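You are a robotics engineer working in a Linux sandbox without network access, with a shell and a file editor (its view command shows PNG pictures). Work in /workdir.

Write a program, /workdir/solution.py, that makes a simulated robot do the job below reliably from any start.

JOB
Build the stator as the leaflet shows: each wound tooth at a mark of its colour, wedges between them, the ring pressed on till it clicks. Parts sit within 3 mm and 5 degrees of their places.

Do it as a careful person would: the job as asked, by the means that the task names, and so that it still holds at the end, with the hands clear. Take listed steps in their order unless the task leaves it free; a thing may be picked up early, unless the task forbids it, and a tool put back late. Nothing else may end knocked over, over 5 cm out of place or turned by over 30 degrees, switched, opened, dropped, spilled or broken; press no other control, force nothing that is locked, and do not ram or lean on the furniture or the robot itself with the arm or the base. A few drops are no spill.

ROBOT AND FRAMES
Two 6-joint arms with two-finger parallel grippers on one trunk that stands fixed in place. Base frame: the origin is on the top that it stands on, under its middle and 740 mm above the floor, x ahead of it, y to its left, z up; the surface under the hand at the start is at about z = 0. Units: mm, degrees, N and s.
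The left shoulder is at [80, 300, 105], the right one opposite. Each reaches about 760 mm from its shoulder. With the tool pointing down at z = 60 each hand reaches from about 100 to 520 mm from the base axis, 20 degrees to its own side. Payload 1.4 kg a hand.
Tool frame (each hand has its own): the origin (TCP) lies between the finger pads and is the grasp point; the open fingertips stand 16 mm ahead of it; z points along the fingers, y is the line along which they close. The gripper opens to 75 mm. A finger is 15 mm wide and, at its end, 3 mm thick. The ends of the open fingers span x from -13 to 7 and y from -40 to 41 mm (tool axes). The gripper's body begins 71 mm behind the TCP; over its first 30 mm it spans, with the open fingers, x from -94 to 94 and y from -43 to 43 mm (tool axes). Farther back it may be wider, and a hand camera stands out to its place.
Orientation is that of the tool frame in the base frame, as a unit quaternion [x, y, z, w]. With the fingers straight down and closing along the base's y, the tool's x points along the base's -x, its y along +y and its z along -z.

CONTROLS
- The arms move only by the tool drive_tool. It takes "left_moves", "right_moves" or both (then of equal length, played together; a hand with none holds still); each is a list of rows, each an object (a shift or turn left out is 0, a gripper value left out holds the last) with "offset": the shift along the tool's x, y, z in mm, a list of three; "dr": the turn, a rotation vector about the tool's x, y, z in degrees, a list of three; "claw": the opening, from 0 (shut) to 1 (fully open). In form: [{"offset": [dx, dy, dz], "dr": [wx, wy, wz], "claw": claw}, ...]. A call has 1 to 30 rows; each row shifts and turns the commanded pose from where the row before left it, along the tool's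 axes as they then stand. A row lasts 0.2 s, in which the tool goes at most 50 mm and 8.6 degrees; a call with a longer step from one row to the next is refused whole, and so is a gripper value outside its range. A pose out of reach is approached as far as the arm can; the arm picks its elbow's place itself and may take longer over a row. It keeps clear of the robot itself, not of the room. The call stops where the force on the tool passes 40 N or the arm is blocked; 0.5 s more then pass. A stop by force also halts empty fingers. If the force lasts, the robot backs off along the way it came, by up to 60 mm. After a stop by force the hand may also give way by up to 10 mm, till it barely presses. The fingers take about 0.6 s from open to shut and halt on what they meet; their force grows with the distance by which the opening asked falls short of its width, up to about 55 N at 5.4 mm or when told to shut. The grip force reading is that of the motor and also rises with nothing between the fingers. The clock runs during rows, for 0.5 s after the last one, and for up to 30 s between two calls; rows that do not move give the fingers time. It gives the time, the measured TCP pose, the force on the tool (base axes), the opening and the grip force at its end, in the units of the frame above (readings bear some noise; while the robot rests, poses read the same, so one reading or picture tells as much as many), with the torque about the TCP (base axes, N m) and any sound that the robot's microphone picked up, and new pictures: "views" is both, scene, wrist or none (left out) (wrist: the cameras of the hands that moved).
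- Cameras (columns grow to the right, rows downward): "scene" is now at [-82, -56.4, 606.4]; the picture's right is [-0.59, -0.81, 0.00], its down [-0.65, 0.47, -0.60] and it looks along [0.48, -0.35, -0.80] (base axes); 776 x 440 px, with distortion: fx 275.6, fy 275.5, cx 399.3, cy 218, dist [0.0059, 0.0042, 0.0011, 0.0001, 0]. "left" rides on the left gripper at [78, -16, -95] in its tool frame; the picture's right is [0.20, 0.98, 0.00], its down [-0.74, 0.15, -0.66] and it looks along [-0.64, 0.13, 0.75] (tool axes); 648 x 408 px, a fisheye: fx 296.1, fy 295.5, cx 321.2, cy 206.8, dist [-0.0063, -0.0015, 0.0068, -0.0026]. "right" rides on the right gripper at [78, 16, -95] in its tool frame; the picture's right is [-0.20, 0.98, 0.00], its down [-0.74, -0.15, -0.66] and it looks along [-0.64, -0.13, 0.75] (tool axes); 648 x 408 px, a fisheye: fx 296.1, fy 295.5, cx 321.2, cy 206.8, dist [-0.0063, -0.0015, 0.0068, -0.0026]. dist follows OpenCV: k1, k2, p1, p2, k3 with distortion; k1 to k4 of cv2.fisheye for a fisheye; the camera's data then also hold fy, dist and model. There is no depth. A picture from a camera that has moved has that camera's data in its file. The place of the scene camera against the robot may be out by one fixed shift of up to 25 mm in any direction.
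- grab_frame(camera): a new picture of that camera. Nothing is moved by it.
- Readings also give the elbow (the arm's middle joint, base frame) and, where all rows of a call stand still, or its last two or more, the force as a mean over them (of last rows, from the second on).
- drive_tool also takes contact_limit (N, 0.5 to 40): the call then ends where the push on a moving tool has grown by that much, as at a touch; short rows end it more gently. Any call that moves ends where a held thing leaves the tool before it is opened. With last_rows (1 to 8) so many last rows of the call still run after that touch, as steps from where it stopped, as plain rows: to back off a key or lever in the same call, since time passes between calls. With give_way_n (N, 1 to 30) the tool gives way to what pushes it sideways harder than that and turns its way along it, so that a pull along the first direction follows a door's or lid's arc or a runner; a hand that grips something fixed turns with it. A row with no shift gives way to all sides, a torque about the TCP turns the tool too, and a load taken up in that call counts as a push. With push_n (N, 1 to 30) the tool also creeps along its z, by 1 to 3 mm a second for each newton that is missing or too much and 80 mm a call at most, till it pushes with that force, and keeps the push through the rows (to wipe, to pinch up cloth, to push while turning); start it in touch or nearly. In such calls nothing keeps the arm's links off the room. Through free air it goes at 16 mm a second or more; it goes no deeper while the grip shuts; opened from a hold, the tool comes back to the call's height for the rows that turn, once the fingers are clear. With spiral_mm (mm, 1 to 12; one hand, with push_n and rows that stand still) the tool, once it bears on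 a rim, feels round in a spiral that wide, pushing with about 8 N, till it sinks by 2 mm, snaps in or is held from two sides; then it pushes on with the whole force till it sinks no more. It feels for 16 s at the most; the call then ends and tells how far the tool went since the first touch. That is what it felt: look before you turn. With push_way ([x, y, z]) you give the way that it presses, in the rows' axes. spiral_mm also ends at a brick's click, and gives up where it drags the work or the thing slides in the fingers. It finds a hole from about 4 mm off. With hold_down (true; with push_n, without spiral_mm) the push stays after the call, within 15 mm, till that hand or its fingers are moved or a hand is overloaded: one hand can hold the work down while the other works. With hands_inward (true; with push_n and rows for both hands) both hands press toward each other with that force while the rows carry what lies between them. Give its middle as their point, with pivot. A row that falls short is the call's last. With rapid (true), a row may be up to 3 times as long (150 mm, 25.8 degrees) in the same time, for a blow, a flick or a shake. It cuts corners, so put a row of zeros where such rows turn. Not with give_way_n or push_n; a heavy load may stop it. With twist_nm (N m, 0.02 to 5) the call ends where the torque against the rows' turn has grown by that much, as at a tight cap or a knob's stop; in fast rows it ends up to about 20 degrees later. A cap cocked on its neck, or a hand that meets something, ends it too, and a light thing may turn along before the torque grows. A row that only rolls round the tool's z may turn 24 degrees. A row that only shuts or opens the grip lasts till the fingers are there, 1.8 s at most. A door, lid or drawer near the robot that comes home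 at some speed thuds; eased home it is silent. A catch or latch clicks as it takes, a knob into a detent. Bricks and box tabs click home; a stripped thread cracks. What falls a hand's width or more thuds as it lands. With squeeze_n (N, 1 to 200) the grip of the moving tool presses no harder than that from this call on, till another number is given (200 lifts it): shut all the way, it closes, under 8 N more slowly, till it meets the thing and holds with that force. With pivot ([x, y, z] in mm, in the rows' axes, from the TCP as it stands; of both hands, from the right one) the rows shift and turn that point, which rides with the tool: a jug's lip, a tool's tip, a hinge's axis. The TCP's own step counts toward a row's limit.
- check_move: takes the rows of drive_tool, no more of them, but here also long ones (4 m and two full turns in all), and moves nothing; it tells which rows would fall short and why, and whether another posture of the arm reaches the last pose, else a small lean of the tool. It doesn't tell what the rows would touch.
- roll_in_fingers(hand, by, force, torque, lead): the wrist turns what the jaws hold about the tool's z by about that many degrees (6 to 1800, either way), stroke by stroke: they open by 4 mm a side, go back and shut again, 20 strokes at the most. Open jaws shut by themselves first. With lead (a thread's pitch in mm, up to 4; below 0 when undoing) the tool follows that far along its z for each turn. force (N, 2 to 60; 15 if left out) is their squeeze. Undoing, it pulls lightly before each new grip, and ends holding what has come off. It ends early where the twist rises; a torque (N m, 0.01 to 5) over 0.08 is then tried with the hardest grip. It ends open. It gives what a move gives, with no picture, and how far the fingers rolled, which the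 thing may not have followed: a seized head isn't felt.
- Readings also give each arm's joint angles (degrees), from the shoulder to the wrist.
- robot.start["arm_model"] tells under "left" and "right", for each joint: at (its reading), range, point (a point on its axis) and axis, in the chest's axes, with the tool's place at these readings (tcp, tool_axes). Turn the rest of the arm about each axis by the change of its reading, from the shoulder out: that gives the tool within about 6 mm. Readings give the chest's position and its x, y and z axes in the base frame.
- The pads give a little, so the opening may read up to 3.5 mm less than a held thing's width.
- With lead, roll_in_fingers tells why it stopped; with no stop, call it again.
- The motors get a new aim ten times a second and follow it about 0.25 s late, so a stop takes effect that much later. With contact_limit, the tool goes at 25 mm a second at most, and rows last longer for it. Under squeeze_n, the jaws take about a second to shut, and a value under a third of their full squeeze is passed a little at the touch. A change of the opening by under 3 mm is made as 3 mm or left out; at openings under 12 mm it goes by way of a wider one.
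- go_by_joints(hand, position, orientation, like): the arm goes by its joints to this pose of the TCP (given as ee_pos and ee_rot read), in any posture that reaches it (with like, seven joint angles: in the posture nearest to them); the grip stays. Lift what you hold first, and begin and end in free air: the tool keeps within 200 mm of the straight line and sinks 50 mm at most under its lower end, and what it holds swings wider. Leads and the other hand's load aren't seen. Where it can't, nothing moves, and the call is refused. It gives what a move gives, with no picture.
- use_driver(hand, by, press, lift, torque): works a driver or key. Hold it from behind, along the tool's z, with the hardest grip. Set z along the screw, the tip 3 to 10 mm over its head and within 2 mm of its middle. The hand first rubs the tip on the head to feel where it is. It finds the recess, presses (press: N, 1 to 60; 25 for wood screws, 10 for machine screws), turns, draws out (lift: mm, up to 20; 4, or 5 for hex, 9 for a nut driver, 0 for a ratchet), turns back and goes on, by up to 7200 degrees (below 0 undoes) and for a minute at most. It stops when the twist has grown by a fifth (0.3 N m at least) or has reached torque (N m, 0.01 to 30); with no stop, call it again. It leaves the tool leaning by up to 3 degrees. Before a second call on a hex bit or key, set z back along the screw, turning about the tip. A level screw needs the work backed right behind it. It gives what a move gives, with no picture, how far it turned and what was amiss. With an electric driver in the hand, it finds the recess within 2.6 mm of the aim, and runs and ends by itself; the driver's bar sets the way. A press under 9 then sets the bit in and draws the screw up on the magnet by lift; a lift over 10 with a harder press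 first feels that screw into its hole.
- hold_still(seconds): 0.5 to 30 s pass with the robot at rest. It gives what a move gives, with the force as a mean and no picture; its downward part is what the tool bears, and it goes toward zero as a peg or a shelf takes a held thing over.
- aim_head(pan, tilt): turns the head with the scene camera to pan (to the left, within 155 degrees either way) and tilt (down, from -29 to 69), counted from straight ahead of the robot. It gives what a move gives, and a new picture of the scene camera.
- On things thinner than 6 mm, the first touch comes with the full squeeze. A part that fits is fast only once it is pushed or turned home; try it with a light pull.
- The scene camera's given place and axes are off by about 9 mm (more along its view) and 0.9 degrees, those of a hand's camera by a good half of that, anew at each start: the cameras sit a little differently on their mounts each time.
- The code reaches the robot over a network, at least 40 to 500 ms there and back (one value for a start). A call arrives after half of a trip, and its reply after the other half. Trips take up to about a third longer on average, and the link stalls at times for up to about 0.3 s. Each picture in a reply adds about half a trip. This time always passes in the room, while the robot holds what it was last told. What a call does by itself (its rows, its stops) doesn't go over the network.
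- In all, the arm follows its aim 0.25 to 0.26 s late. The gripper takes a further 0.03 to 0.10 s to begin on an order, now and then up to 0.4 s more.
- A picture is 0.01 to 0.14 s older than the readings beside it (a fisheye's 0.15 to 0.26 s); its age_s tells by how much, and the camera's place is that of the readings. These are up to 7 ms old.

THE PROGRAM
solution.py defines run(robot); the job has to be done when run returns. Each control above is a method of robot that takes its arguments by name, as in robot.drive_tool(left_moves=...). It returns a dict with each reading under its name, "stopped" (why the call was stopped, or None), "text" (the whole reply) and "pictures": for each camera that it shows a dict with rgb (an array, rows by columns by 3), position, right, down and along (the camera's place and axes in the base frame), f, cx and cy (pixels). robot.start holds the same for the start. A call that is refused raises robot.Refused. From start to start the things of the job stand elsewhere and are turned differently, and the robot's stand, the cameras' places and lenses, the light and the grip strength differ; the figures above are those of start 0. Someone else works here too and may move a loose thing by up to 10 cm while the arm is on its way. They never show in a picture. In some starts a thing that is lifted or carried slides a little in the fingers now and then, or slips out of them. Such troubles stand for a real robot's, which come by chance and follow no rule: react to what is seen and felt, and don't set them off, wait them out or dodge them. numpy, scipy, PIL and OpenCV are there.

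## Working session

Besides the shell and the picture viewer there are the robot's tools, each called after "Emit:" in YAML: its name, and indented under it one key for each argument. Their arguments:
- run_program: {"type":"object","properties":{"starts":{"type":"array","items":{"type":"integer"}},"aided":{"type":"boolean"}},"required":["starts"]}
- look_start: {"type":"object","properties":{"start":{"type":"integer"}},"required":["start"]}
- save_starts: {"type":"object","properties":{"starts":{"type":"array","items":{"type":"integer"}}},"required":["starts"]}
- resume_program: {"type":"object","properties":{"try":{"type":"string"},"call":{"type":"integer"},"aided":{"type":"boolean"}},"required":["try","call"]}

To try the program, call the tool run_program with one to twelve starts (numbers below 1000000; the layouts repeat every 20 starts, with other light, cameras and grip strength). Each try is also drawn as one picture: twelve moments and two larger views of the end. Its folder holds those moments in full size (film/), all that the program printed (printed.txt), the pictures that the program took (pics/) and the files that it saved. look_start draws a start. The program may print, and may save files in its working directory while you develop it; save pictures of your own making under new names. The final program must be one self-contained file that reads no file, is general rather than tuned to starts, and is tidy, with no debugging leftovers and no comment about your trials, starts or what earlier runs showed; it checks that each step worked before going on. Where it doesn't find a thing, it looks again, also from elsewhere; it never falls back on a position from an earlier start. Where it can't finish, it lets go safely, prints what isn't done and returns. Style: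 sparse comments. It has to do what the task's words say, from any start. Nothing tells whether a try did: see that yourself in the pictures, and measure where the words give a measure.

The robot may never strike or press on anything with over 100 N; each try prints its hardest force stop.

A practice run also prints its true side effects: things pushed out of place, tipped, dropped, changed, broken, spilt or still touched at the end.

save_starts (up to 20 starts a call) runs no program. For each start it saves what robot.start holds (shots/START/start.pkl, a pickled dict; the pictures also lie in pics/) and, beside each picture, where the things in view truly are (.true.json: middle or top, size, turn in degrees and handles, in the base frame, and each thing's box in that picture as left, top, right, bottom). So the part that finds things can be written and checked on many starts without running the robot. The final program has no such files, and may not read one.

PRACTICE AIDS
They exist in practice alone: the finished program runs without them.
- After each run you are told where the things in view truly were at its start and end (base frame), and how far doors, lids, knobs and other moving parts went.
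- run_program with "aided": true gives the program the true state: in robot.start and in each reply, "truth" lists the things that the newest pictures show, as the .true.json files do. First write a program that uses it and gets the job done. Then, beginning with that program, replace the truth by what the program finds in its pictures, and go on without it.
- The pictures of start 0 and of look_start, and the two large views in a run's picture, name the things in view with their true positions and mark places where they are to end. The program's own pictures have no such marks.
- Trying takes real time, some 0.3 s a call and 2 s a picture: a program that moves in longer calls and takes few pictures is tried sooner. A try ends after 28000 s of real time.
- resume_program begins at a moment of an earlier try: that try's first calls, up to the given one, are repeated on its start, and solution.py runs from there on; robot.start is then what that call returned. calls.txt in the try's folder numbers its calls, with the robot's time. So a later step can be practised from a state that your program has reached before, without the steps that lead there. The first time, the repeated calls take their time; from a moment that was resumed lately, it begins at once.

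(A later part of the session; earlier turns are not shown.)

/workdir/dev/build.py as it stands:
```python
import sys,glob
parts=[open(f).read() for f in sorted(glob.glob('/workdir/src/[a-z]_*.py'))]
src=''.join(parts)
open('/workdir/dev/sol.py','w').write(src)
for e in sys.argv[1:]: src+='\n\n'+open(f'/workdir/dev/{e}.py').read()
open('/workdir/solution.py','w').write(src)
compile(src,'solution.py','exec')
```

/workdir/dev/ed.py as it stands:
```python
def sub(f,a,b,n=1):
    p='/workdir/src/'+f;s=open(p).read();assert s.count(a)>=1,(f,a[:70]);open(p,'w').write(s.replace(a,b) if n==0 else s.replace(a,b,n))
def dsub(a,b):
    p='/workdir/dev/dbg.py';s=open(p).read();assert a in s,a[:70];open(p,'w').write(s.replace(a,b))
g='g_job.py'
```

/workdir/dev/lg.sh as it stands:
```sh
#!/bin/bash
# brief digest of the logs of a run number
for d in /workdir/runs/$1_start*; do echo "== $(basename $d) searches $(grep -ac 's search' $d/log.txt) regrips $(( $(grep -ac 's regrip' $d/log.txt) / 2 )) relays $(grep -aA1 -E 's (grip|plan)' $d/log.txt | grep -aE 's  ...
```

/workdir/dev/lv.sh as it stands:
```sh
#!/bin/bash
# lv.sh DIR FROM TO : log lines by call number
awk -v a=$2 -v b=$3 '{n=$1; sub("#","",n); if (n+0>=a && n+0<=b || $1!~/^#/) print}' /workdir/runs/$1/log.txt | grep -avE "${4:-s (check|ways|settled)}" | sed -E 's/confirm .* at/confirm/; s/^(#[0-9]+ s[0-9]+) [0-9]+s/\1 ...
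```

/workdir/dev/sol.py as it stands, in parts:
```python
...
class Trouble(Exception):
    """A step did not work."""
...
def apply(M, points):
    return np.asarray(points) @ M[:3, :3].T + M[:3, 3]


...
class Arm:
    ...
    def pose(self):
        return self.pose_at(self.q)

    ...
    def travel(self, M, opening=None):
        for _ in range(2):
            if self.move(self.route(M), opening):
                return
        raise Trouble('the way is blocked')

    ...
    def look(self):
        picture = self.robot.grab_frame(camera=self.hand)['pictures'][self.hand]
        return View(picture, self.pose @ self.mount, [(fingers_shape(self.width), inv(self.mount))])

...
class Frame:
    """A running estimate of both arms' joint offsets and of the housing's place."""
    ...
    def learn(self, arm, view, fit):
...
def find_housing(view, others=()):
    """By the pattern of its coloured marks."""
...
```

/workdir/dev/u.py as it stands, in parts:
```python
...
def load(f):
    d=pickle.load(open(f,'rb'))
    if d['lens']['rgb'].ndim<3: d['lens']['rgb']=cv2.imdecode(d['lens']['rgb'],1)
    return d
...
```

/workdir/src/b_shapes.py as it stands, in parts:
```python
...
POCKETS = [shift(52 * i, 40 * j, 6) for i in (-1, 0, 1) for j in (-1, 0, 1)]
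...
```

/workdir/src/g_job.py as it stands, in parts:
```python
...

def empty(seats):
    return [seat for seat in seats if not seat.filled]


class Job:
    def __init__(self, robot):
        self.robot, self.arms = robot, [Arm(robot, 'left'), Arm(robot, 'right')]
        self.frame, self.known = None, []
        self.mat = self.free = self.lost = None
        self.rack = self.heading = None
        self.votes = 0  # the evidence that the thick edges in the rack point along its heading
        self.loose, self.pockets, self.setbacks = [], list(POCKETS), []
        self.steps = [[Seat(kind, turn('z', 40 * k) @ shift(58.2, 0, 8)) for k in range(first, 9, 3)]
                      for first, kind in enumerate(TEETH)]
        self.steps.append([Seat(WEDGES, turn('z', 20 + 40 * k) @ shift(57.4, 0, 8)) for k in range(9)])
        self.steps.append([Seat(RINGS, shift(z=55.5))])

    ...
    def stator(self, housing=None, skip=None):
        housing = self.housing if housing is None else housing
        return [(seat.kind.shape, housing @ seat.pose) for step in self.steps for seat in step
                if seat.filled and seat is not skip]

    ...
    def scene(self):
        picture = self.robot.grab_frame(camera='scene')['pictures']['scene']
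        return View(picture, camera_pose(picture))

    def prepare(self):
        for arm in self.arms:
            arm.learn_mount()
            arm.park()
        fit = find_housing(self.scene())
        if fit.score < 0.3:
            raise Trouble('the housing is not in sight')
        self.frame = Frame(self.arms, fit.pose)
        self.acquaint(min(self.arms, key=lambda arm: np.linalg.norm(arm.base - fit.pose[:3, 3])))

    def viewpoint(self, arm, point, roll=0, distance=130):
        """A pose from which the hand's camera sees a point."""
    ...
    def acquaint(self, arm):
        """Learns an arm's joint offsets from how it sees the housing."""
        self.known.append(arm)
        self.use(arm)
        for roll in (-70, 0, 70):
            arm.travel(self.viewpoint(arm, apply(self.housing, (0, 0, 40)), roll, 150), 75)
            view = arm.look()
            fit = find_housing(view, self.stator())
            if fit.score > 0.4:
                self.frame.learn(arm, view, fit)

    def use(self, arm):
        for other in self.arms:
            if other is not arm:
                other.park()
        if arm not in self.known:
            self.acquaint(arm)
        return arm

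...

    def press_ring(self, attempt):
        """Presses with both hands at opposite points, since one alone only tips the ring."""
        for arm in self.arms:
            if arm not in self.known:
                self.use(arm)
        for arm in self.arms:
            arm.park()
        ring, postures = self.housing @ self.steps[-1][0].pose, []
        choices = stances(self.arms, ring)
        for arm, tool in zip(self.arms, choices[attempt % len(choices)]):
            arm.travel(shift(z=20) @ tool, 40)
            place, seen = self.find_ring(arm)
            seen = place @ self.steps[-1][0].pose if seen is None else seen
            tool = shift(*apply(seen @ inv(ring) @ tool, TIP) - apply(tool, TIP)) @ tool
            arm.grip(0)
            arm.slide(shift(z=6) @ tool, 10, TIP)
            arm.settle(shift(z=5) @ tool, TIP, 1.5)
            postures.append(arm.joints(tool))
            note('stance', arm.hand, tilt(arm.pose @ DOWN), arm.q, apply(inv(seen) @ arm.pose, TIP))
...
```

```bash
cd /workdir/dev; python - <<'E'
from ed import *
sub(g,'''        fit = find_housing(self.scene())
        if fit.score < 0.3:
            raise Trouble('the housing is not in sight')
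        self.frame = Frame(self.arms, fit.pose)
        self.acquaint(min(self.arms, key=lambda arm: np.linalg.norm(arm.base - fit.pose[:3, 3])))
''','''        for pan in (0, 40, -40, None):
            fit = find_housing(self.scene())
            if fit.score > 0.3:
                break
            if pan is None:
                raise Trouble('the housing is not in sight')
            self.robot.aim_head(pan=pan, tilt=55)
        self.frame = Frame(self.arms, fit.pose)
        self.use(min(self.arms, key=lambda arm: np.linalg.norm(arm.base - fit.pose[:3, 3])))
''')
sub(g,'''        self.known.append(arm)
        self.use(arm)
        for roll in (-70, 0, 70):
            arm.travel(self.viewpoint(arm, apply(self.housing, (0, 0, 40)), roll, 150), 75)
            view = arm.look()
            fit = find_housing(view, self.stator())
            if fit.score > 0.4:
                self.frame.learn(arm, view, fit)
''','''        seen = 0
        for roll in (-70, 0, 70):
            arm.travel(self.viewpoint(arm, apply(self.housing, (0, 0, 40)), roll, 150), 75)
            view = arm.look()
            fit = find_housing(view, self.stator())
            if fit.score > 0.4:
                self.frame.learn(arm, view, fit)
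                seen += 1
        if not seen:
            raise Trouble(f'the {arm.hand} hand does not see the housing')
        self.known.append(arm)
''')
sub(g,"    def press_ring(self, attempt):","    def press_ring(self):")
sub(g,'''        for arm, tool in zip(self.arms, choices[attempt % len(choices)]):
''','''        if not choices:
            raise Trouble('the ring is out of reach')
        for arm, tool in zip(self.arms, choices[next(self.presses) % len(choices)]):
''')
sub(g,"self.loose, self.pockets, self.setbacks = [], list(POCKETS), []\n","self.loose, self.pockets, self.setbacks, self.presses = [], list(POCKETS), [], itertools.count()\n")
sub(g,'''def empty(seats):''','''PATIENCE = 8  # tries without progress


def empty(seats):''')
E
grep -n "head pan" -r ../shots/*/ -l | head -2; python - <<'E'
import pickle,glob
for f in sorted(glob.glob('/workdir/shots/*/start.pkl'))[:20]:
    d=pickle.load(open(f,'rb'));print([l for l in d['text'].split('\n') if 'head' in l],end=' ')
E
cd /workdir; echo /workdir/runs/037_start64/state_393.pkl > dev/RES; python dev/build.py dbg res
```

```text
../shots/0/start.pkl
../shots/1/start.pkl
['head pan, tilt: [-35.9, 53.4]'] ['head pan, tilt: [-2.6, 62.9]'] ['head pan, tilt: [18.4, 53.8]'] ['head pan, tilt: [11.6, 58.2]'] ['head pan, tilt: [39.1, 62.2]'] ['head pan, tilt: [-3.0, 53.5]'] ['head pan, tilt: [-10.9, 60.2]'] ['head pan, tilt: [5.0, 56.0]'] ['head pan, tilt: [2.0, 50.3]'] ['head pan, tilt: [12.0, 58.2]'] ['head pan, tilt: [-32.2, 60.7]'] ['head pan, tilt: [0.5, 50.7]'] ['head pan, tilt: [29.0, 51.9]'] ['head pan, tilt: [-29.5, 57.0]'] ['head pan, tilt: [2.7, 61.2]'] ['head pan, tilt: [-22.0, 60.5]'] ['head pan, tilt: [8.0, 59.6]'] ['head pan, tilt: [21.6, 57.6]'] ['head pan, tilt: [18.3, 54.8]'] ['head pan, tilt: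 [7.4, 56.0]'] 
```

Emit:
resume_program:
  try: "037_start64"
  call: 393
  aided: true

```text
start 64: the program ran to its end; ended at 920 s after 315 calls; force stops 0; side effects: none; picture: runs/040_start64/film.png
truly, at the start (base frame, mm): red wound tooth middle [391.0, 170.0, 34.0], turned 7.0 degrees; yellow wound tooth middle [170.0, 321.0, 34.0], turned 15.0 degrees; blue wound tooth middle [395.0, 327.0, 34.0], turned -13.0 degrees; red wound tooth middle [272.0, 309.0, 34.0], turned -9.0 degrees; yellow wound tooth middle [272.0, 420.0, 34.0], turned -20.0 degrees; blue wound tooth middle [459.0, 367.0, 34.0], turned -114.0 degrees; red wound tooth middle [228.0, 215.0, 34.0], turned 174.0 degrees; yellow wound tooth middle [418.0, 231.0, 34.0], turned 9.0 degrees; blue wound tooth middle [317.0, 191.0, 34.0], turned -23.0 degrees; cream spacer wedge middle [185.0, -152.0, 45.0], turned -81.0 degrees; cream spacer wedge middle [193.0, -204.0, 45.0], turned -81.0 degrees; cream spacer wedge middle [201.0, -255.0, 45.0], turned -81.0 degrees; cream spacer wedge middle [224.0, -146.0, 45.0], turned -81.0 degrees; cream spacer wedge middle [232.0, -198.0, 45.0], turned -81.0 degrees; cream spacer wedge middle [240.0, -249.0, 45.0], turned -81.0 degrees; cream spacer wedge middle [264.0, -140.0, 45.0], turned -81.0 degrees
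truly, at the end (base frame, mm): red wound tooth middle [384.0, -11.0, 42.0], turned -60.0 degrees; yellow wound tooth middle [410.0, 20.0, 42.0], turned -22.0 degrees; blue wound tooth middle [410.0, 60.0, 42.0], turned 21.0 degrees; red wound tooth middle [384.0, 91.0, 42.0], turned 60.0 degrees; yellow wound tooth middle [310.0, 2.0, 42.0], turned -140.0 degrees; blue wound tooth middle [310.0, 78.0, 42.0], turned 140.0 degrees; red wound tooth middle [296.0, 40.0, 42.0], turned 180.0 degrees; yellow wound tooth middle [345.0, 98.0, 42.0], turned 99.0 degrees; blue wound tooth middle [345.0, -18.0, 42.0], turned -100.0 degrees; cream spacer wedge middle [399.0, 78.0, 47.0], turned 40.0 degrees; cream spacer wedge middle [300.0, 61.0, 47.0], turned 160.0 degrees; cream spacer wedge middle [326.0, 90.0, 47.0], turned 120.0 degrees; cream spacer wedge middle [365.0, 96.0, 47.0], turned 80.0 degrees; cream spacer wedge middle [302.0, 21.0, 47.0], turned -160.0 degrees; cream spacer wedge middle [326.0, -12.0, 47.0], turned -120.0 degrees; cream spacer wedge middle [414.0, 40.0, 47.0], turned 0.0 degrees
```

```bash
cd /workdir; dev/lg.sh 040; dev/lv.sh 040_start64 0 60 | head -50
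```

```text
== 040_start64 searches 0 regrips 0 relays 2 press 8
#315 s52 end filled [3, 3, 3, 9, 1] clicked True t 920  tooth min [-0.2 -0.3 0.0 -2.0 0.0] max [0.1 0.3 0.0 1.0 180.0] wedge min [-1.2 -1.0 0.0 0.0 0.0] max [2.1 1.0 0.0 0.0 0.0]
#2 s0 plan blue tooth [270.2 129.5] left w35 cost 6.0 roll 69 tilt 42 -> table [110.0 110.0] tilt 90
#4 s1 inspect 0.37 [244.6 107.6 19.1] yaw -50 tilt 92 moved 2
#4 s1 plan blue tooth [269.9 130.2] left w35 cost 6.0 roll 67 tilt 45 -> table [110.0 110.0] tilt 90
#8 s1 grip w 33.3 off [-0.2 2.7 -0.5]
#11 s2 held 0.31 dhold [9.8 -3.6 0.3 0.2 -5.5 -1.3]
#20 s2 plan blue tooth [144.0 110.0] left w35 cost 6.0 roll 87 tilt 34 -> table [144.0 110.0] tilt 0
#22 s3 inspect 0.44 [108.5 105.4 21.0] yaw -144 tilt 90 moved 5
#23 s3 plan blue tooth [142.5 105.3] left w35 cost 6.0 roll 88 tilt 34 -> table [171.0 53.0] tilt 0
#26 s3 grip w 36.6 off [-0.6 -0.9 0.7]
#35 s3 plan blue tooth [170.7 52.5] left w38 cost 0.0 roll 32 tilt 0 -> seat -160
#37 s4 inspect 0.54 [175.6 48.8 -1.7] yaw -120 tilt 0 moved 6
#38 s4 plan blue tooth [175.1 48.4] left w38 cost 0.0 roll 32 tilt 0 -> seat -160
#41 s4 grip w 38.1 off [0.4 1.7 1.2]
#44 s5 sight 0.98 dhold [0.3 0.0 1.6 -0.4 -0.1 0.1] H 0.86 dH [0.2 -1.3 0.6]
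#47 s6 sight 0.94 dhold [-0.0 0.2 0.1 0.2 0.0 -0.0] H 0.94 dH [-1.6 -0.5 0.6]
#49 s6 down depth 17.2 of 17.8 nose [0.2 0.2] rot [0.1 0.1 -0.3] F [-1.1 2.3 -2.0]
#52 s7 confirm [-0.1 0.4 -1.3 -0.1 0.0 -0.7] TRUE r nan z 42.0 dyaw -1 tilt 0
#53 s7 plan wedge [220.3 -144.5] left w25 cost 0.5 roll -95 tilt 0 -> seat 20
#55 s8 rack 0.88 [223.3 -198.0 -81.2] both 0.87/565 0.63/384 votes 0.24
#56 s8 plan wedge [215.8 -146.2] left w25 cost 0.0 roll -96 tilt 1 -> seat 20
#60 s8 grip w 23.6 off [0.0 -2.3 1.5]
```

```bash
cd /workdir; python dev/build.py dbg
```

```text
(no output)
```

Emit:
run_program:
  starts: [81,82,83,85,87,89,93,94]
  aided: true

```text
start 81: the program ran to its end; ended at 733 s after 616 calls; force stops 0; side effects: none; picture: runs/041_start81/film.png
truly, at the start (base frame, mm): red wound tooth middle [414.0, 222.0, 34.0], turned 6.0 degrees; yellow wound tooth middle [170.0, 260.0, 34.0], turned -17.0 degrees; blue wound tooth middle [426.0, 302.0, 34.0], turned -77.0 degrees; red wound tooth middle [250.0, 330.0, 34.0], turned -7.0 degrees; yellow wound tooth middle [214.0, 399.0, 34.0], turned 91.0 degrees; blue wound tooth middle [304.0, 424.0, 34.0], turned 15.0 degrees; red wound tooth middle [225.0, 148.0, 34.0], turned -35.0 degrees; yellow wound tooth middle [331.0, 306.0, 34.0], turned 4.0 degrees; blue wound tooth middle [309.0, 246.0, 34.0], turned -16.0 degrees; cream spacer wedge middle [210.0, -119.0, 45.0], turned -84.0 degrees; cream spacer wedge middle [215.0, -171.0, 45.0], turned -84.0 degrees; cream spacer wedge middle [220.0, -223.0, 45.0], turned -84.0 degrees; cream spacer wedge middle [250.0, -115.0, 45.0], turned -84.0 degrees; cream spacer wedge middle [255.0, -167.0, 45.0], turned -84.0 degrees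; cream spacer wedge middle [260.0, -219.0, 45.0], turned -84.0 degrees; cream spacer wedge middle [289.0, -111.0, 45.0], turned -84.0 degrees
truly, at the end (base frame, mm): red wound tooth middle [384.0, -11.0, 42.0], turned -61.0 degrees; yellow wound tooth middle [411.0, 20.0, 42.0], turned -21.0 degrees; blue wound tooth middle [311.0, 78.0, 42.0], turned 142.0 degrees; red wound tooth middle [296.0, 41.0, 42.0], turned -176.0 degrees; yellow wound tooth middle [345.0, 98.0, 42.0], turned 101.0 degrees; blue wound tooth middle [410.0, 60.0, 42.0], turned 20.0 degrees; red wound tooth middle [385.0, 91.0, 42.0], turned 62.0 degrees; yellow wound tooth middle [310.0, 2.0, 42.0], turned -141.0 degrees; blue wound tooth middle [345.0, -18.0, 42.0], turned -100.0 degrees; cream spacer wedge middle [327.0, 90.0, 47.0], turned 122.0 degrees; cream spacer wedge middle [400.0, 78.0, 47.0], turned 42.0 degrees; cream spacer wedge middle [305.0, 22.0, 47.0], turned -159.0 degrees; cream spacer wedge middle [365.0, 95.0, 47.0], turned 82.0 degrees; cream spacer wedge middle [365.0, -17.0, 47.0], turned -81.0 degrees; cream spacer wedge middle [399.0, 3.0, 47.0], turned -41.0 degrees; cream spacer wedge middle [414.0, 41.0, 47.0], turned 0.0 degrees

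start 82: the program ran to its end; ended at 864 s after 594 calls; force stops 0; side effects: none; picture: runs/041_start82/film.png
truly, at the start (base frame, mm): red wound tooth middle [419.0, 370.0, 34.0], turned -128.0 degrees; yellow wound tooth middle [140.0, 524.0, 34.0], turned 11.0 degrees; blue wound tooth middle [458.0, 461.0, 34.0], turned 26.0 degrees; red wound tooth middle [122.0, 427.0, 34.0], turned -16.0 degrees; yellow wound tooth middle [267.0, 571.0, 34.0], turned 6.0 degrees; blue wound tooth middle [364.0, 638.0, 34.0], turned 7.0 degrees; red wound tooth middle [196.0, 341.0, 34.0], turned 36.0 degrees; yellow wound tooth middle [237.0, 428.0, 34.0], turned -11.0 degrees; blue wound tooth middle [290.0, 344.0, 34.0], turned -34.0 degrees; cream spacer wedge middle [142.0, 100.0, 45.0], turned -87.0 degrees; cream spacer wedge middle [144.0, 48.0, 45.0], turned -87.0 degrees; cream spacer wedge middle [147.0, -4.0, 45.0], turned -87.0 degrees; cream spacer wedge middle [182.0, 102.0, 45.0], turned -87.0 degrees; cream spacer wedge middle [184.0, 50.0, 45.0], turned -87.0 degrees; cream spacer wedge middle [187.0, -2.0, 45.0], turned -87.0 degrees; cream spacer wedge middle [222.0, 104.0, 45.0], turned -87.0 degrees
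truly, at the end (base frame, mm): red wound tooth middle [297.0, 240.0, 42.0], turned -179.0 degrees; yellow wound tooth middle [345.0, 298.0, 42.0], turned 100.0 degrees; blue wound tooth middle [310.0, 278.0, 42.0], turned 140.0 degrees; red wound tooth middle [384.0, 290.0, 42.0], turned 60.0 degrees; yellow wound tooth middle [310.0, 202.0, 42.0], turned -140.0 degrees; blue wound tooth middle [345.0, 183.0, 42.0], turned -100.0 degrees; red wound tooth middle [384.0, 189.0, 42.0], turned -60.0 degrees; yellow wound tooth middle [410.0, 220.0, 42.0], turned -19.0 degrees; blue wound tooth middle [410.0, 260.0, 42.0], turned 20.0 degrees; cream spacer wedge middle [365.0, 296.0, 47.0], turned 80.0 degrees; cream spacer wedge middle [327.0, 289.0, 47.0], turned 120.0 degrees; cream spacer wedge middle [400.0, 202.0, 47.0], turned -39.0 degrees; cream spacer wedge middle [300.0, 260.0, 47.0], turned 160.0 degrees; cream spacer wedge middle [326.0, 189.0, 47.0], turned -121.0 degrees; cream spacer wedge middle [400.0, 278.0, 47.0], turned 40.0 degrees; cream spacer wedge middle [301.0, 221.0, 47.0], turned -159.0 degrees
Not done: the ring to press home; the right hand does not see the housing.

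start 83: the program ran to its end; ended at 836 s after 583 calls; force stops 0; side effects: none; picture: runs/041_start83/film.png
truly, at the start (base frame, mm): red wound tooth middle [433.0, -125.0, 34.0], turned -168.0 degrees; yellow wound tooth middle [121.0, -13.0, 34.0], turned 17.0 degrees; blue wound tooth middle [416.0, 13.0, 34.0], turned -14.0 degrees; red wound tooth middle [240.0, 9.0, 34.0], turned -6.0 degrees; yellow wound tooth middle [353.0, 112.0, 34.0], turned -21.0 degrees; blue wound tooth middle [280.0, 125.0, 34.0], turned 18.0 degrees; red wound tooth middle [125.0, -195.0, 34.0], turned 156.0 degrees; yellow wound tooth middle [254.0, -91.0, 34.0], turned -97.0 degrees; blue wound tooth middle [240.0, -163.0, 34.0], turned 35.0 degrees; cream spacer wedge middle [133.0, -447.0, 45.0], turned -62.0 degrees; cream spacer wedge middle [158.0, -493.0, 45.0], turned -62.0 degrees; cream spacer wedge middle [182.0, -539.0, 45.0], turned -62.0 degrees; cream spacer wedge middle [169.0, -428.0, 45.0], turned -62.0 degrees; cream spacer wedge middle [193.0, -474.0, 45.0], turned -62.0 degrees; cream spacer wedge middle [218.0, -520.0, 45.0], turned -62.0 degrees; cream spacer wedge middle [204.0, -410.0, 45.0], turned -62.0 degrees
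truly, at the end (base frame, mm): red wound tooth middle [297.0, -260.0, 42.0], turned 180.0 degrees; yellow wound tooth middle [410.0, -281.0, 42.0], turned -19.0 degrees; blue wound tooth middle [345.0, -317.0, 42.0], turned -99.0 degrees; red wound tooth middle [384.0, -311.0, 42.0], turned -61.0 degrees; yellow wound tooth middle [345.0, -203.0, 42.0], turned 100.0 degrees; blue wound tooth middle [410.0, -241.0, 42.0], turned 22.0 degrees; red wound tooth middle [384.0, -209.0, 42.0], turned 60.0 degrees; yellow wound tooth middle [310.0, -297.0, 42.0], turned -140.0 degrees; blue wound tooth middle [310.0, -222.0, 42.0], turned 141.0 degrees; cream spacer wedge middle [365.0, -204.0, 47.0], turned 80.0 degrees; cream spacer wedge middle [302.0, -280.0, 47.0], turned -160.0 degrees; cream spacer wedge middle [399.0, -297.0, 47.0], turned -39.0 degrees; cream spacer wedge middle [326.0, -209.0, 47.0], turned 121.0 degrees; cream spacer wedge middle [326.0, -309.0, 47.0], turned -119.0 degrees; cream spacer wedge middle [413.0, -261.0, 47.0], turned 1.0 degrees; cream spacer wedge middle [302.0, -240.0, 47.0], turned 161.0 degrees

start 85: the program ran to its end; ended at 716 s after 553 calls; force stops 0; side effects: none; picture: runs/041_start85/film.png
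truly, at the start (base frame, mm): red wound tooth middle [410.0, -19.0, 34.0], turned 72.0 degrees; yellow wound tooth middle [91.0, 18.0, 34.0], turned 36.0 degrees; blue wound tooth middle [360.0, 28.0, 34.0], turned 14.0 degrees; red wound tooth middle [125.0, -112.0, 34.0], turned 68.0 degrees; yellow wound tooth middle [179.0, 55.0, 34.0], turned 34.0 degrees; blue wound tooth middle [177.0, 134.0, 34.0], turned 46.0 degrees; red wound tooth middle [231.0, -108.0, 34.0], turned 64.0 degrees; yellow wound tooth middle [250.0, 31.0, 34.0], turned -136.0 degrees; blue wound tooth middle [303.0, -177.0, 34.0], turned 56.0 degrees; cream spacer wedge middle [364.0, -463.0, 45.0], turned -11.0 degrees; cream spacer wedge middle [415.0, -473.0, 45.0], turned -11.0 degrees; cream spacer wedge middle [466.0, -483.0, 45.0], turned -11.0 degrees; cream spacer wedge middle [372.0, -424.0, 45.0], turned -11.0 degrees; cream spacer wedge middle [423.0, -434.0, 45.0], turned -11.0 degrees; cream spacer wedge middle [474.0, -444.0, 45.0], turned -11.0 degrees; cream spacer wedge middle [380.0, -384.0, 45.0], turned -11.0 degrees
truly, at the end (base frame, mm): red wound tooth middle [419.0, -88.0, 42.0], turned 104.0 degrees; yellow wound tooth middle [430.0, -204.0, 42.0], turned -95.0 degrees; blue wound tooth middle [468.0, -193.0, 42.0], turned -55.0 degrees; red wound tooth middle [393.0, -186.0, 42.0], turned -134.0 degrees; yellow wound tooth middle [488.0, -120.0, 42.0], turned 25.0 degrees; blue wound tooth middle [376.0, -150.0, 42.0], turned -175.0 degrees; red wound tooth middle [491.0, -160.0, 42.0], turned -15.0 degrees; yellow wound tooth middle [387.0, -112.0, 42.0], turned 145.0 degrees; blue wound tooth middle [459.0, -91.0, 42.0], turned 63.0 degrees; cream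 spacer wedge middle [381.0, -131.0, 47.0], turned 165.0 degrees; cream spacer wedge middle [476.0, -104.0, 47.0], turned 45.0 degrees; cream spacer wedge middle [494.0, -140.0, 47.0], turned 5.0 degrees; cream spacer wedge middle [383.0, -169.0, 47.0], turned -155.0 degrees; cream spacer wedge middle [439.0, -86.0, 47.0], turned 84.0 degrees; cream spacer wedge middle [450.0, -202.0, 47.0], turned -75.0 degrees; cream spacer wedge middle [410.0, -197.0, 47.0], turned -115.0 degrees

start 87: the program ran to its end; ended at 811 s after 586 calls; force stops 0; side effects: none; picture: runs/041_start87/film.png
truly, at the start (base frame, mm): red wound tooth middle [273.0, 352.0, 34.0], turned -117.0 degrees; yellow wound tooth middle [192.0, 467.0, 34.0], turned 0.0 degrees; blue wound tooth middle [422.0, 486.0, 34.0], turned -9.0 degrees; red wound tooth middle [214.0, 531.0, 34.0], turned -13.0 degrees; yellow wound tooth middle [351.0, 626.0, 34.0], turned -4.0 degrees; blue wound tooth middle [478.0, 612.0, 34.0], turned -9.0 degrees; red wound tooth middle [151.0, 405.0, 34.0], turned 22.0 degrees; yellow wound tooth middle [319.0, 502.0, 34.0], turned 6.0 degrees; blue wound tooth middle [325.0, 428.0, 34.0], turned 24.0 degrees; cream spacer wedge middle [97.0, 43.0, 45.0], turned -58.0 degrees; cream spacer wedge middle [125.0, -2.0, 45.0], turned -58.0 degrees; cream spacer wedge middle [152.0, -46.0, 45.0], turned -58.0 degrees; cream spacer wedge middle [131.0, 64.0, 45.0], turned -58.0 degrees; cream spacer wedge middle [159.0, 20.0, 45.0], turned -58.0 degrees; cream spacer wedge middle [186.0, -24.0, 45.0], turned -58.0 degrees; cream spacer wedge middle [165.0, 85.0, 45.0], turned -58.0 degrees
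truly, at the end (base frame, mm): red wound tooth middle [297.0, 240.0, 42.0], turned -179.0 degrees; yellow wound tooth middle [310.0, 202.0, 42.0], turned -140.0 degrees; blue wound tooth middle [345.0, 182.0, 42.0], turned -100.0 degrees; red wound tooth middle [384.0, 189.0, 42.0], turned -60.0 degrees; yellow wound tooth middle [410.0, 220.0, 42.0], turned -20.0 degrees; blue wound tooth middle [311.0, 277.0, 42.0], turned 140.0 degrees; red wound tooth middle [385.0, 291.0, 42.0], turned 61.0 degrees; yellow wound tooth middle [344.0, 298.0, 42.0], turned 100.0 degrees; blue wound tooth middle [410.0, 260.0, 42.0], turned 21.0 degrees; cream spacer wedge middle [365.0, 294.0, 47.0], turned 80.0 degrees; cream spacer wedge middle [302.0, 221.0, 47.0], turned -160.0 degrees; cream spacer wedge middle [398.0, 204.0, 47.0], turned -40.0 degrees; cream spacer wedge middle [326.0, 291.0, 47.0], turned 121.0 degrees; cream spacer wedge middle [327.0, 191.0, 47.0], turned -120.0 degrees; cream spacer wedge middle [413.0, 240.0, 47.0], turned 0.0 degrees; cream spacer wedge middle [300.0, 260.0, 47.0], turned 161.0 degrees

start 89: the program ran to its end; ended at 1032 s after 687 calls; force stops 0; side effects: none; picture: runs/041_start89/film.png
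truly, at the start (base frame, mm): red wound tooth middle [464.0, 248.0, 34.0], turned -18.0 degrees; yellow wound tooth middle [166.0, 438.0, 34.0], turned 47.0 degrees; blue wound tooth middle [410.0, 405.0, 34.0], turned 13.0 degrees; red wound tooth middle [150.0, 331.0, 34.0], turned 15.0 degrees; yellow wound tooth middle [329.0, 519.0, 34.0], turned 8.0 degrees; blue wound tooth middle [450.0, 487.0, 34.0], turned -9.0 degrees; red wound tooth middle [261.0, 314.0, 34.0], turned -23.0 degrees; yellow wound tooth middle [293.0, 417.0, 34.0], turned -68.0 degrees; blue wound tooth middle [447.0, 345.0, 34.0], turned 12.0 degrees; cream spacer wedge middle [189.0, -37.0, 45.0], turned -116.0 degrees; cream spacer wedge middle [167.0, -84.0, 45.0], turned -116.0 degrees; cream spacer wedge middle [144.0, -131.0, 45.0], turned -116.0 degrees; cream spacer wedge middle [225.0, -54.0, 45.0], turned -116.0 degrees; cream spacer wedge middle [203.0, -101.0, 45.0], turned -116.0 degrees; cream spacer wedge middle [181.0, -148.0, 45.0], turned -116.0 degrees; cream spacer wedge middle [261.0, -72.0, 45.0], turned -116.0 degrees
truly, at the end (base frame, mm): red wound tooth middle [384.0, 89.0, 42.0], turned -60.0 degrees; yellow wound tooth middle [345.0, 198.0, 42.0], turned 100.0 degrees; blue wound tooth middle [345.0, 82.0, 42.0], turned -100.0 degrees; red wound tooth middle [384.0, 191.0, 42.0], turned 60.0 degrees; yellow wound tooth middle [310.0, 102.0, 42.0], turned -140.0 degrees; blue wound tooth middle [310.0, 178.0, 42.0], turned 141.0 degrees; red wound tooth middle [297.0, 140.0, 42.0], turned 179.0 degrees; yellow wound tooth middle [410.0, 120.0, 42.0], turned -20.0 degrees; blue wound tooth middle [410.0, 161.0, 42.0], turned 20.0 degrees; cream spacer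 wedge middle [302.0, 160.0, 47.0], turned 159.0 degrees; cream spacer wedge middle [365.0, 84.0, 47.0], turned -80.0 degrees; cream spacer wedge middle [413.0, 139.0, 47.0], turned 0.0 degrees; cream spacer wedge middle [301.0, 120.0, 47.0], turned -161.0 degrees; cream spacer wedge middle [400.0, 178.0, 47.0], turned 41.0 degrees; cream spacer wedge middle [398.0, 104.0, 47.0], turned -40.0 degrees; cream spacer wedge middle [327.0, 91.0, 47.0], turned -120.0 degrees

start 93: the program ran to its end; ended at 968 s after 680 calls; force stops 0; side effects: none; picture: runs/041_start93/film.png
truly, at the start (base frame, mm): red wound tooth middle [422.0, 185.0, 34.0], turned 1.0 degrees; yellow wound tooth middle [171.0, 310.0, 34.0], turned -21.0 degrees; blue wound tooth middle [421.0, 299.0, 34.0], turned -5.0 degrees; red wound tooth middle [246.0, 335.0, 34.0], turned 6.0 degrees; yellow wound tooth middle [341.0, 367.0, 34.0], turned -3.0 degrees; blue wound tooth middle [430.0, 401.0, 34.0], turned -5.0 degrees; red wound tooth middle [265.0, 241.0, 34.0], turned 145.0 degrees; yellow wound tooth middle [196.0, 218.0, 34.0], turned -16.0 degrees; blue wound tooth middle [365.0, 197.0, 34.0], turned 91.0 degrees; cream spacer wedge middle [187.0, -12.0, 45.0], turned -129.0 degrees; cream spacer wedge middle [154.0, -52.0, 45.0], turned -129.0 degrees; cream spacer wedge middle [121.0, -92.0, 45.0], turned -129.0 degrees; cream spacer wedge middle [218.0, -37.0, 45.0], turned -129.0 degrees; cream spacer wedge middle [185.0, -77.0, 45.0], turned -129.0 degrees; cream spacer wedge middle [152.0, -118.0, 45.0], turned -129.0 degrees; cream spacer wedge middle [249.0, -62.0, 45.0], turned -129.0 degrees
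truly, at the end (base frame, mm): red wound tooth middle [384.0, 91.0, 42.0], turned 60.0 degrees; yellow wound tooth middle [310.0, 2.0, 42.0], turned -140.0 degrees; blue wound tooth middle [345.0, -18.0, 42.0], turned -101.0 degrees; red wound tooth middle [296.0, 41.0, 42.0], turned -179.0 degrees; yellow wound tooth middle [345.0, 98.0, 42.0], turned 100.0 degrees; blue wound tooth middle [310.0, 77.0, 42.0], turned 140.0 degrees; red wound tooth middle [384.0, -11.0, 42.0], turned -60.0 degrees; yellow wound tooth middle [410.0, 20.0, 42.0], turned -20.0 degrees; blue wound tooth middle [410.0, 61.0, 42.0], turned 19.0 degrees; cream spacer wedge middle [301.0, 60.0, 47.0], turned 161.0 degrees; cream spacer wedge middle [365.0, 96.0, 47.0], turned 80.0 degrees; cream spacer wedge middle [399.0, 3.0, 47.0], turned -41.0 degrees; cream spacer wedge middle [301.0, 21.0, 47.0], turned -160.0 degrees; cream spacer wedge middle [398.0, 77.0, 47.0], turned 40.0 degrees; cream spacer wedge middle [411.0, 40.0, 47.0], turned 0.0 degrees; cream spacer wedge middle [326.0, 91.0, 47.0], turned 120.0 degrees

start 94: the program ran to its end; ended at 1410 s after 556 calls; force stops 0; side effects: none; picture: runs/041_start94/film.png
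truly, at the start (base frame, mm): red wound tooth middle [397.0, 10.0, 34.0], turned 67.0 degrees; yellow wound tooth middle [53.0, -94.0, 34.0], turned 49.0 degrees; blue wound tooth middle [297.0, 82.0, 34.0], turned 38.0 degrees; red wound tooth middle [222.0, -188.0, 34.0], turned 93.0 degrees; yellow wound tooth middle [186.0, -30.0, 34.0], turned 26.0 degrees; blue wound tooth middle [192.0, 95.0, 34.0], turned 69.0 degrees; red wound tooth middle [312.0, -116.0, 34.0], turned -169.0 degrees; yellow wound tooth middle [243.0, 37.0, 34.0], turned 1.0 degrees; blue wound tooth middle [259.0, -57.0, 34.0], turned 64.0 degrees; cream spacer wedge middle [354.0, -360.0, 45.0], turned -18.0 degrees; cream spacer wedge middle [404.0, -375.0, 45.0], turned -18.0 degrees; cream spacer wedge middle [453.0, -391.0, 45.0], turned -18.0 degrees; cream spacer wedge middle [366.0, -322.0, 45.0], turned -18.0 degrees; cream spacer wedge middle [416.0, -337.0, 45.0], turned -18.0 degrees; cream spacer wedge middle [465.0, -353.0, 45.0], turned -18.0 degrees; cream spacer wedge middle [378.0, -284.0, 45.0], turned -18.0 degrees
truly, at the end (base frame, mm): red wound tooth middle [394.0, -186.0, 42.0], turned -135.0 degrees; yellow wound tooth middle [53.0, -94.0, 34.0], turned 49.0 degrees; blue wound tooth middle [297.0, 82.0, 34.0], turned 38.0 degrees; red wound tooth middle [461.0, -108.0, 25.0], turned 64.0 degrees; yellow wound tooth middle [186.0, -30.0, 34.0], turned 26.0 degrees; blue wound tooth middle [192.0, 95.0, 34.0], turned 69.0 degrees; red wound tooth middle [492.0, -160.0, 42.0], turned -16.0 degrees; yellow wound tooth middle [243.0, 37.0, 34.0], turned 1.0 degrees; blue wound tooth middle [259.0, -57.0, 34.0], turned 64.0 degrees; cream spacer wedge middle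 [354.0, -360.0, 45.0], turned -18.0 degrees; cream spacer wedge middle [404.0, -375.0, 45.0], turned -18.0 degrees; cream spacer wedge middle [453.0, -391.0, 45.0], turned -18.0 degrees; cream spacer wedge middle [366.0, -322.0, 45.0], turned -18.0 degrees; cream spacer wedge middle [416.0, -337.0, 45.0], turned -18.0 degrees; cream spacer wedge middle [465.0, -353.0, 45.0], turned -18.0 degrees; cream spacer wedge middle [378.0, -284.0, 45.0], turned -18.0 degrees
Not done: 1 x red tooth to set, 3 x yellow tooth to set, 3 x blue tooth to set, 9 x wedge to set, 1 x ring to set, the ring to press home; no red tooth in sight.
```

```bash
cd /workdir; dev/lg.sh 041 200 9
```

```text
== 041_start81 searches 0 regrips 4 relays 0 press 8
   #101 the left tool went since the first touch: [-0.6, -0.5, -0.1]
   #165 right hand out of reach, approached as far as the arm can: row 3 (row 3: joint 4 at its end (1 is at the shoulder); short by 4.0 mm and 8.0 degrees)
   #337 right hand out of reach, approached as far as the arm can: row 1 (row 1: joint 4 at its end (1 is at the shoulder); short by 11.0 mm and 1.0 degrees)
   #463 right hand out of reach, approached as far as the arm can: row 1 (row 1: joint 4 at its end (1 is at the shoulder); short by 6.0 mm and 2.0 degrees)
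   #467 right hand out of reach, approached as far as the arm can: row 1 (row 1: joint 4 at its end (1 is at the shoulder); short by 8.0 mm and 1.0 degrees)
   #472 right hand out of reach, approached as far as the arm can: row 1 (row 1: joint 4 at its end (1 is at the shoulder); short by 3.0 mm and 1.0 degrees)
   #477 right hand out of reach, approached as far as the arm can: row 1 (row 1: joint 4 at its end (1 is at the shoulder); short by 5.0 mm and 3.0 degrees)
   #571 right hand out of reach, approached as far as the arm can: row 2 (row 2: joint 4 at its end (1 is at the shoulder); short by 8.0 mm and 2.0 degrees)
#616 s92 end filled [3, 3, 3, 9, 1] clicked True t 733  tooth min [-0.6 -0.6 0.0 -0.8 0.0] max [0.5 0.4 0.0 4.2 0.0] wedge min [-4.0 -0.3 0.0 -0.8 0.0] max [1.4 1.1 0.0 2.2 0.0]
== 041_start82 searches 2 regrips 5 relays 2 
   #70 left hand out of reach, approached as far as the arm can: row 13 (row 13: joint 4 at its end (1 is at the shoulder); short by 10.0 mm and 3.0 degrees)
   #94 the left tool went since the first touch: [1.6, -1.8, -15.6] | stopped in row 3 (left hand): it sank and bears again, or is held from two sides; the commanded pose is now the measured one
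   #193 stopped in row 5 (left hand): the held thing left the tool; the commanded pose is now the measured one
#194 s29 trouble the blue tooth has slipped out @[453.5 464.7 135.0]
#543 s92 trouble the right hand does not see the housing @[323.6 176.8 173.4]
#550 s93 trouble the right hand does not see the housing @[323.1 172.3 164.4]
#557 s94 trouble the right hand does not see the housing @[323.2 174.2 169.1]
#564 s95 trouble the right hand does not see the housing @[323.6 177.1 171.2]
#571 s96 trouble the right hand does not see the housing @[324.6 178.0 176.8]
== 041_start83 searches 0 regrips 2 relays 2 press 8
#583 s86 end filled [3, 3, 3, 9, 1] clicked True t 836  tooth min [-1.0 -0.6 0.0 -0.7 0.0] max [0.2 0.7 0.0 2.3 0.0] wedge min [-0.8 -0.6 0.0 0.3 0.0] max [1.4 0.8 0.0 1.3 0.0]
== 041_start85 searches 0 regrips 2 relays 0 press 8
#171 s24 trouble the yellow tooth cannot be made out @[110.4 27.6 108.5]
   #530 the right tool went since the first touch: [0.1, -2.3, -8.5] | stopped in row 3 (right hand): it sank and bears again, or is held from two sides; the commanded pose is now the measured one
#553 s94 end filled [3, 3, 3, 9, 1] clicked True t 716  tooth min [-1.0 -0.5 0.0 -2.1 0.0] max [0.5 0.5 0.0 0.9 0.0] wedge min [-2.1 -0.5 0.0 -1.1 0.0] max [2.2 0.6 0.0 -0.1 0.0]
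== 041_start87 searches 0 regrips 3 relays 1 press 8
#547 s86 trouble the right hand does not see the housing @[321.3 171.4 166.2]
#554 s87 trouble the right hand does not see the housing @[322.9 169.8 169.7]
#586 s89 end filled [3, 3, 3, 9, 1] clicked True t 810  tooth min [-1.2 -0.5 0.0 -0.0 0.0] max [0.4 0.8 0.0 1.0 0.0] wedge min [-2.4 -0.4 0.0 -0.0 0.0] max [1.4 0.1 0.0 1.0 0.0]
== 041_start89 searches 0 regrips 3 relays 1 press 8
   #351 the left tool went since the first touch: [-0.2, -0.5, -0.3]
#524 s69 pushed 3.93 [0.4 1.9 2.8] [2.0 -0.2 4.2]
#525 s69 pushed 3.93 [1.3 0.4 4.9] [0.6 -1.5 10.4]
#526 s69 pushed 3.93 [-1.7 1.5 1.3] [1.0 -1.1 0.0]
#602 s82 trouble the wedge cannot be made out in the fingers @[310.2 190.5 162.8]
#687 s95 end filled [3, 3, 3, 9, 1] clicked True t 1031  tooth min [-0.8 -0.5 0.0 -1.1 0.0] max [0.2 0.7 0.0 0.9 0.0] wedge min [-1.2 -1.2 0.0 -1.1 0.0] max [1.4 0.3 0.0 0.9 0.0]
== 041_start93 searches 0 regrips 2 relays 3 press 8
   #31 stopped in row 5 (left hand): the held thing left the tool; the commanded pose is now the measured one
#32 s3 trouble the red tooth has slipped out @[269.3 244.8 139.0]
   #81 the left tool went since the first touch: [-0.3, -0.4, -0.1]
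   #110 stopped in row 1 (left hand): the held thing left the tool; the commanded pose is now the measured one
#111 s17 trouble the red tooth has slipped out @[155.4 114.8 66.5]
   #160 the left forearm leant on something, up to 11 N
   #161 the left forearm leant on something, up to 23 N
   #162 the left forearm leant on something, up to 28 N
   #163 the left forearm leant on something, up to 25 N
== 041_start94 searches 120 regrips 0 relays 0 
   #44 the right tool went since the first touch: [6.3, -2.4, -0.7]
#51 s8 trouble the red tooth is not in its place @[394.3 -189.1 147.0]
   #79 the right tool went since the first touch: [0.4, 0.3, 0.0]
   #88 the right tool went since the first touch: [0.5, 0.4, -0.2]
   #97 the right tool went since the first touch: [0.5, -0.1, -0.4]
#99 s18 trouble the red tooth does not go in @[423.4 -89.9 125.1]
   #149 the right tool went since the first touch: [0.3, -0.3, -0.2]
   #162 the right tool went since the first touch: [0.2, -0.3, -0.1]
   #176 the right tool went since the first touch: [0.3, -0.2, 0.0]
```

```bash
cd /workdir; dev/lv.sh 041_start94 0 100 "s (check|ways)" 170 | head -90
```

```text
#23 s1 survey red[320.0 -116.7] red[398.4 10.2] red[230.4 -194.5] yel[62.2 -96.1] yel[195.1 -32.0] yel[252.0 34.2] blu[267.5 -57.6] blu[199.8 92.8] blu[304.5 80.1] rack [
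#24 s1 plan red tooth [230.4 -194.5] right w38 cost 0.0 roll -24 tilt 0 -> seat 120
#26 s2 inspect 0.50 [229.4 -186.8 0.2] yaw 94 tilt 0 moved 7
#27 s2 plan red tooth [229.3 -186.2] right w38 cost 2.0 roll -19 tilt 10 -> seat 120
#29 s3 inspect 0.55 [228.0 -188.8 -0.1] yaw 93 tilt 0 moved 2
#30 s3 plan red tooth [228.1 -188.0] right w38 cost 4.0 roll -16 tilt 20 -> seat 120
#31 s3 settled 0 [1.9 -0.1 0.5] [-3.1 -0.1 -0.7]
#32 s3 settled 0 [0.0 -1.1 0.7] [2.7 1.1 0.6]
#33 s3 grip w 38.4 off [0.7 -0.0 -0.6]
#37 s4 sight 0.73 dhold [-1.4 -1.0 -1.7 -0.1 0.9 -0.8] H 0.87 dH [2.8 1.1 -0.7]
#38 s4 settled 1 [0.0 -1.0 -0.9] [-1.8 -1.0 -4.9]
#39 s4 settled 0 [0.4 1.0 2.5] [0.3 0.9 -0.1]
#40 s5 sight 0.83 dhold [-0.5 -0.0 -0.7 0.2 0.3 0.3] H 0.89 dH [3.0 0.6 -0.6]
#42 s5 settled 2 [0.2 0.4 0.6] [-0.5 -1.1 -3.5]
#43 s5 down depth 5.6 of 20.1 nose [-1.2 2.1] rot [1.1 0.5 0.1] F [-2.2 5.4 9.5]
   #44 the right tool went since the first touch: [6.3, -2.4, -0.7]
#44 s5 down depth 7.3 of 20.1 nose [-5.9 10.7] rot [5.6 3.0 1.5] F [0.7 3.1 7.0]
#48 s6 confirm [0.0 0.0 0.0 0.0 0.0 0.0]
#50 s7 confirm [0.0 0.0 0.0 0.0 0.0 0.0]
#51 s8 trouble the red tooth is not in its place @[394.3 -189.1 147.0]
#53 s9 survey red[317.6 -115.2] red[396.3 11.8] yel[60.0 -94.6] yel[192.9 -30.5] yel[249.8 35.8] blu[197.6 94.4] blu[265.2 -56.3] blu[301.9 82.0] rack [422.6 -336.3]
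#53 s9 plan red tooth [396.3 11.8] right w38 cost 2.0 roll -51 tilt 10 -> seat 0
#55 s10 inspect 0.43 [401.3 9.5 4.2] yaw 67 tilt 3 moved 5
#55 s10 plan red tooth [403.1 9.4] right w38 cost 2.0 roll -58 tilt 7 -> seat 0
#57 s11 inspect 0.46 [404.2 8.7 4.0] yaw 68 tilt 0 moved 3
#57 s11 plan red tooth [404.3 9.2] right w38 cost 2.0 roll -58 tilt 10 -> seat 0
#58 s11 settled 0 [-1.0 -1.2 -0.3] [2.5 1.7 2.0]
#60 s11 settled 1 [1.6 1.0 -0.0] [-2.5 -2.9 -1.6]
#61 s11 grip w 38.1 off [-1.2 1.2 0.2]
#65 s12 sight 0.83 dhold [0.3 2.1 -0.3 0.7 0.0 0.5] H 0.96 dH [-0.1 -2.4 2.1]
#68 s12 settled 3 [1.2 0.1 1.4] [-0.4 -0.1 -2.2]
#70 s12 settled 1 [-0.0 -0.9 0.0] [0.8 0.6 -3.3]
#71 s13 sight 0.82 dhold [-0.2 -0.3 -0.4 0.2 -0.1 -0.4] H 0.94 dH [-1.9 -3.3 2.4]
#77 s13 settled 5 [-0.3 1.1 -1.0] [-1.2 -1.4 -4.0]
#78 s13 down depth 5.5 of 19.1 nose [0.2 -1.5] rot [-1.0 -0.4 0.1] F [2.9 2.0 3.5]
   #79 the right tool went since the first touch: [0.4, 0.3, 0.0]
#79 s13 down depth 6.5 of 19.1 nose [0.6 -2.2] rot [-1.0 -0.5 0.2] F [-0.7 0.5 7.9]
#81 s14 sight 0.78 dhold [0.2 0.5 0.3 0.1 0.1 0.3] H 0.96 dH [-1.9 -2.9 1.9]
#82 s14 settled 1 [-0.7 0.0 1.0] [-0.8 -0.7 -3.4]
#83 s14 settled 0 [0.7 0.7 -2.0] [3.6 2.3 -1.8]
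#84 s15 sight 0.78 dhold [-0.1 -0.2 -0.2 0.0 0.1 -0.1] H 0.94 dH [-0.4 -3.4 2.3]
#86 s15 settled 2 [0.2 0.3 -3.2] [1.0 0.2 -2.9]
#87 s15 down depth 5.8 of 19.0 nose [-0.1 -0.1] rot [-1.1 -0.1 -0.3] F [2.5 0.8 3.7]
   #88 the right tool went since the first touch: [0.5, 0.4, -0.2]
#88 s15 down depth 6.4 of 19.0 nose [-1.3 -1.9] rot [-2.4 -0.1 0.3] F [0.9 0.7 7.8]
#90 s16 sight 0.78 dhold [0.2 0.3 0.3 -0.0 -0.1 0.3] H 0.96 dH [-1.0 -2.8 1.7]
#91 s16 settled 1 [-0.3 -0.9 -4.6] [-3.5 -1.4 -4.3]
#92 s16 settled 0 [0.1 0.6 2.7] [5.1 4.1 -0.7]
#93 s17 sight 0.79 dhold [-0.2 -0.4 -0.4 0.1 -0.0 -0.5] H 0.94 dH [-1.5 -3.8 2.3]
#95 s17 settled 2 [0.5 -0.3 3.0] [-1.4 -1.4 -3.1]
#96 s17 down depth 2.7 of 19.1 nose [1.6 -2.5] rot [-1.9 -0.5 0.5] F [2.1 0.5 5.9]
   #97 the right tool went since the first touch: [0.5, -0.1, -0.4]
#97 s17 down depth 3.4 of 19.1 nose [2.0 -3.6] rot [-2.8 -1.8 0.5] F [-0.3 -1.1 5.9]
#99 s18 trouble the red tooth does not go in @[423.4 -89.9 125.1]
```

```bash
cd /workdir/runs/041_start94; cat > /workdir/dev/mo.py <<'E'
import sys,cv2,numpy as np,glob
# mo.py OUT cols file[:x,y,w,h]...
out,cols=sys.argv[1],int(sys.argv[2]);L=[]
for a in sys.argv[3:]:
    f,_,c=a.partition(':');f=sorted(glob.glob(f))[0];im=cv2.imread(f)
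    if c: x,y,w,h=map(int,c.split(','));im=im[y:y+h,x:x+w]
    W=1300//cols;im=cv2.resize(im,(W,int(im.shape[0]*W/im.shape[1])),interpolation=cv2.INTER_AREA);cv2.putText(im,f.split('/')[-1][:14],(4,14),0,.5,(255,255,255),1);L.append(im)
h=max(i.shape[0] for i in L);L=[np.pad(i,((0,h-i.shape[0]),(0,0),(0,0))) for i in L];L+=[L[0]*0]*(-len(L)%cols)
cv2.imwrite(out,np.vstack([np.hstack(L[k:k+cols]) for k in range(0,len(L),cols)]))
E
python /workdir/dev/mo.py /workdir/a.png 2 's005*' 's006*' 's013*' 's015*'
```

```text
(no output)
```

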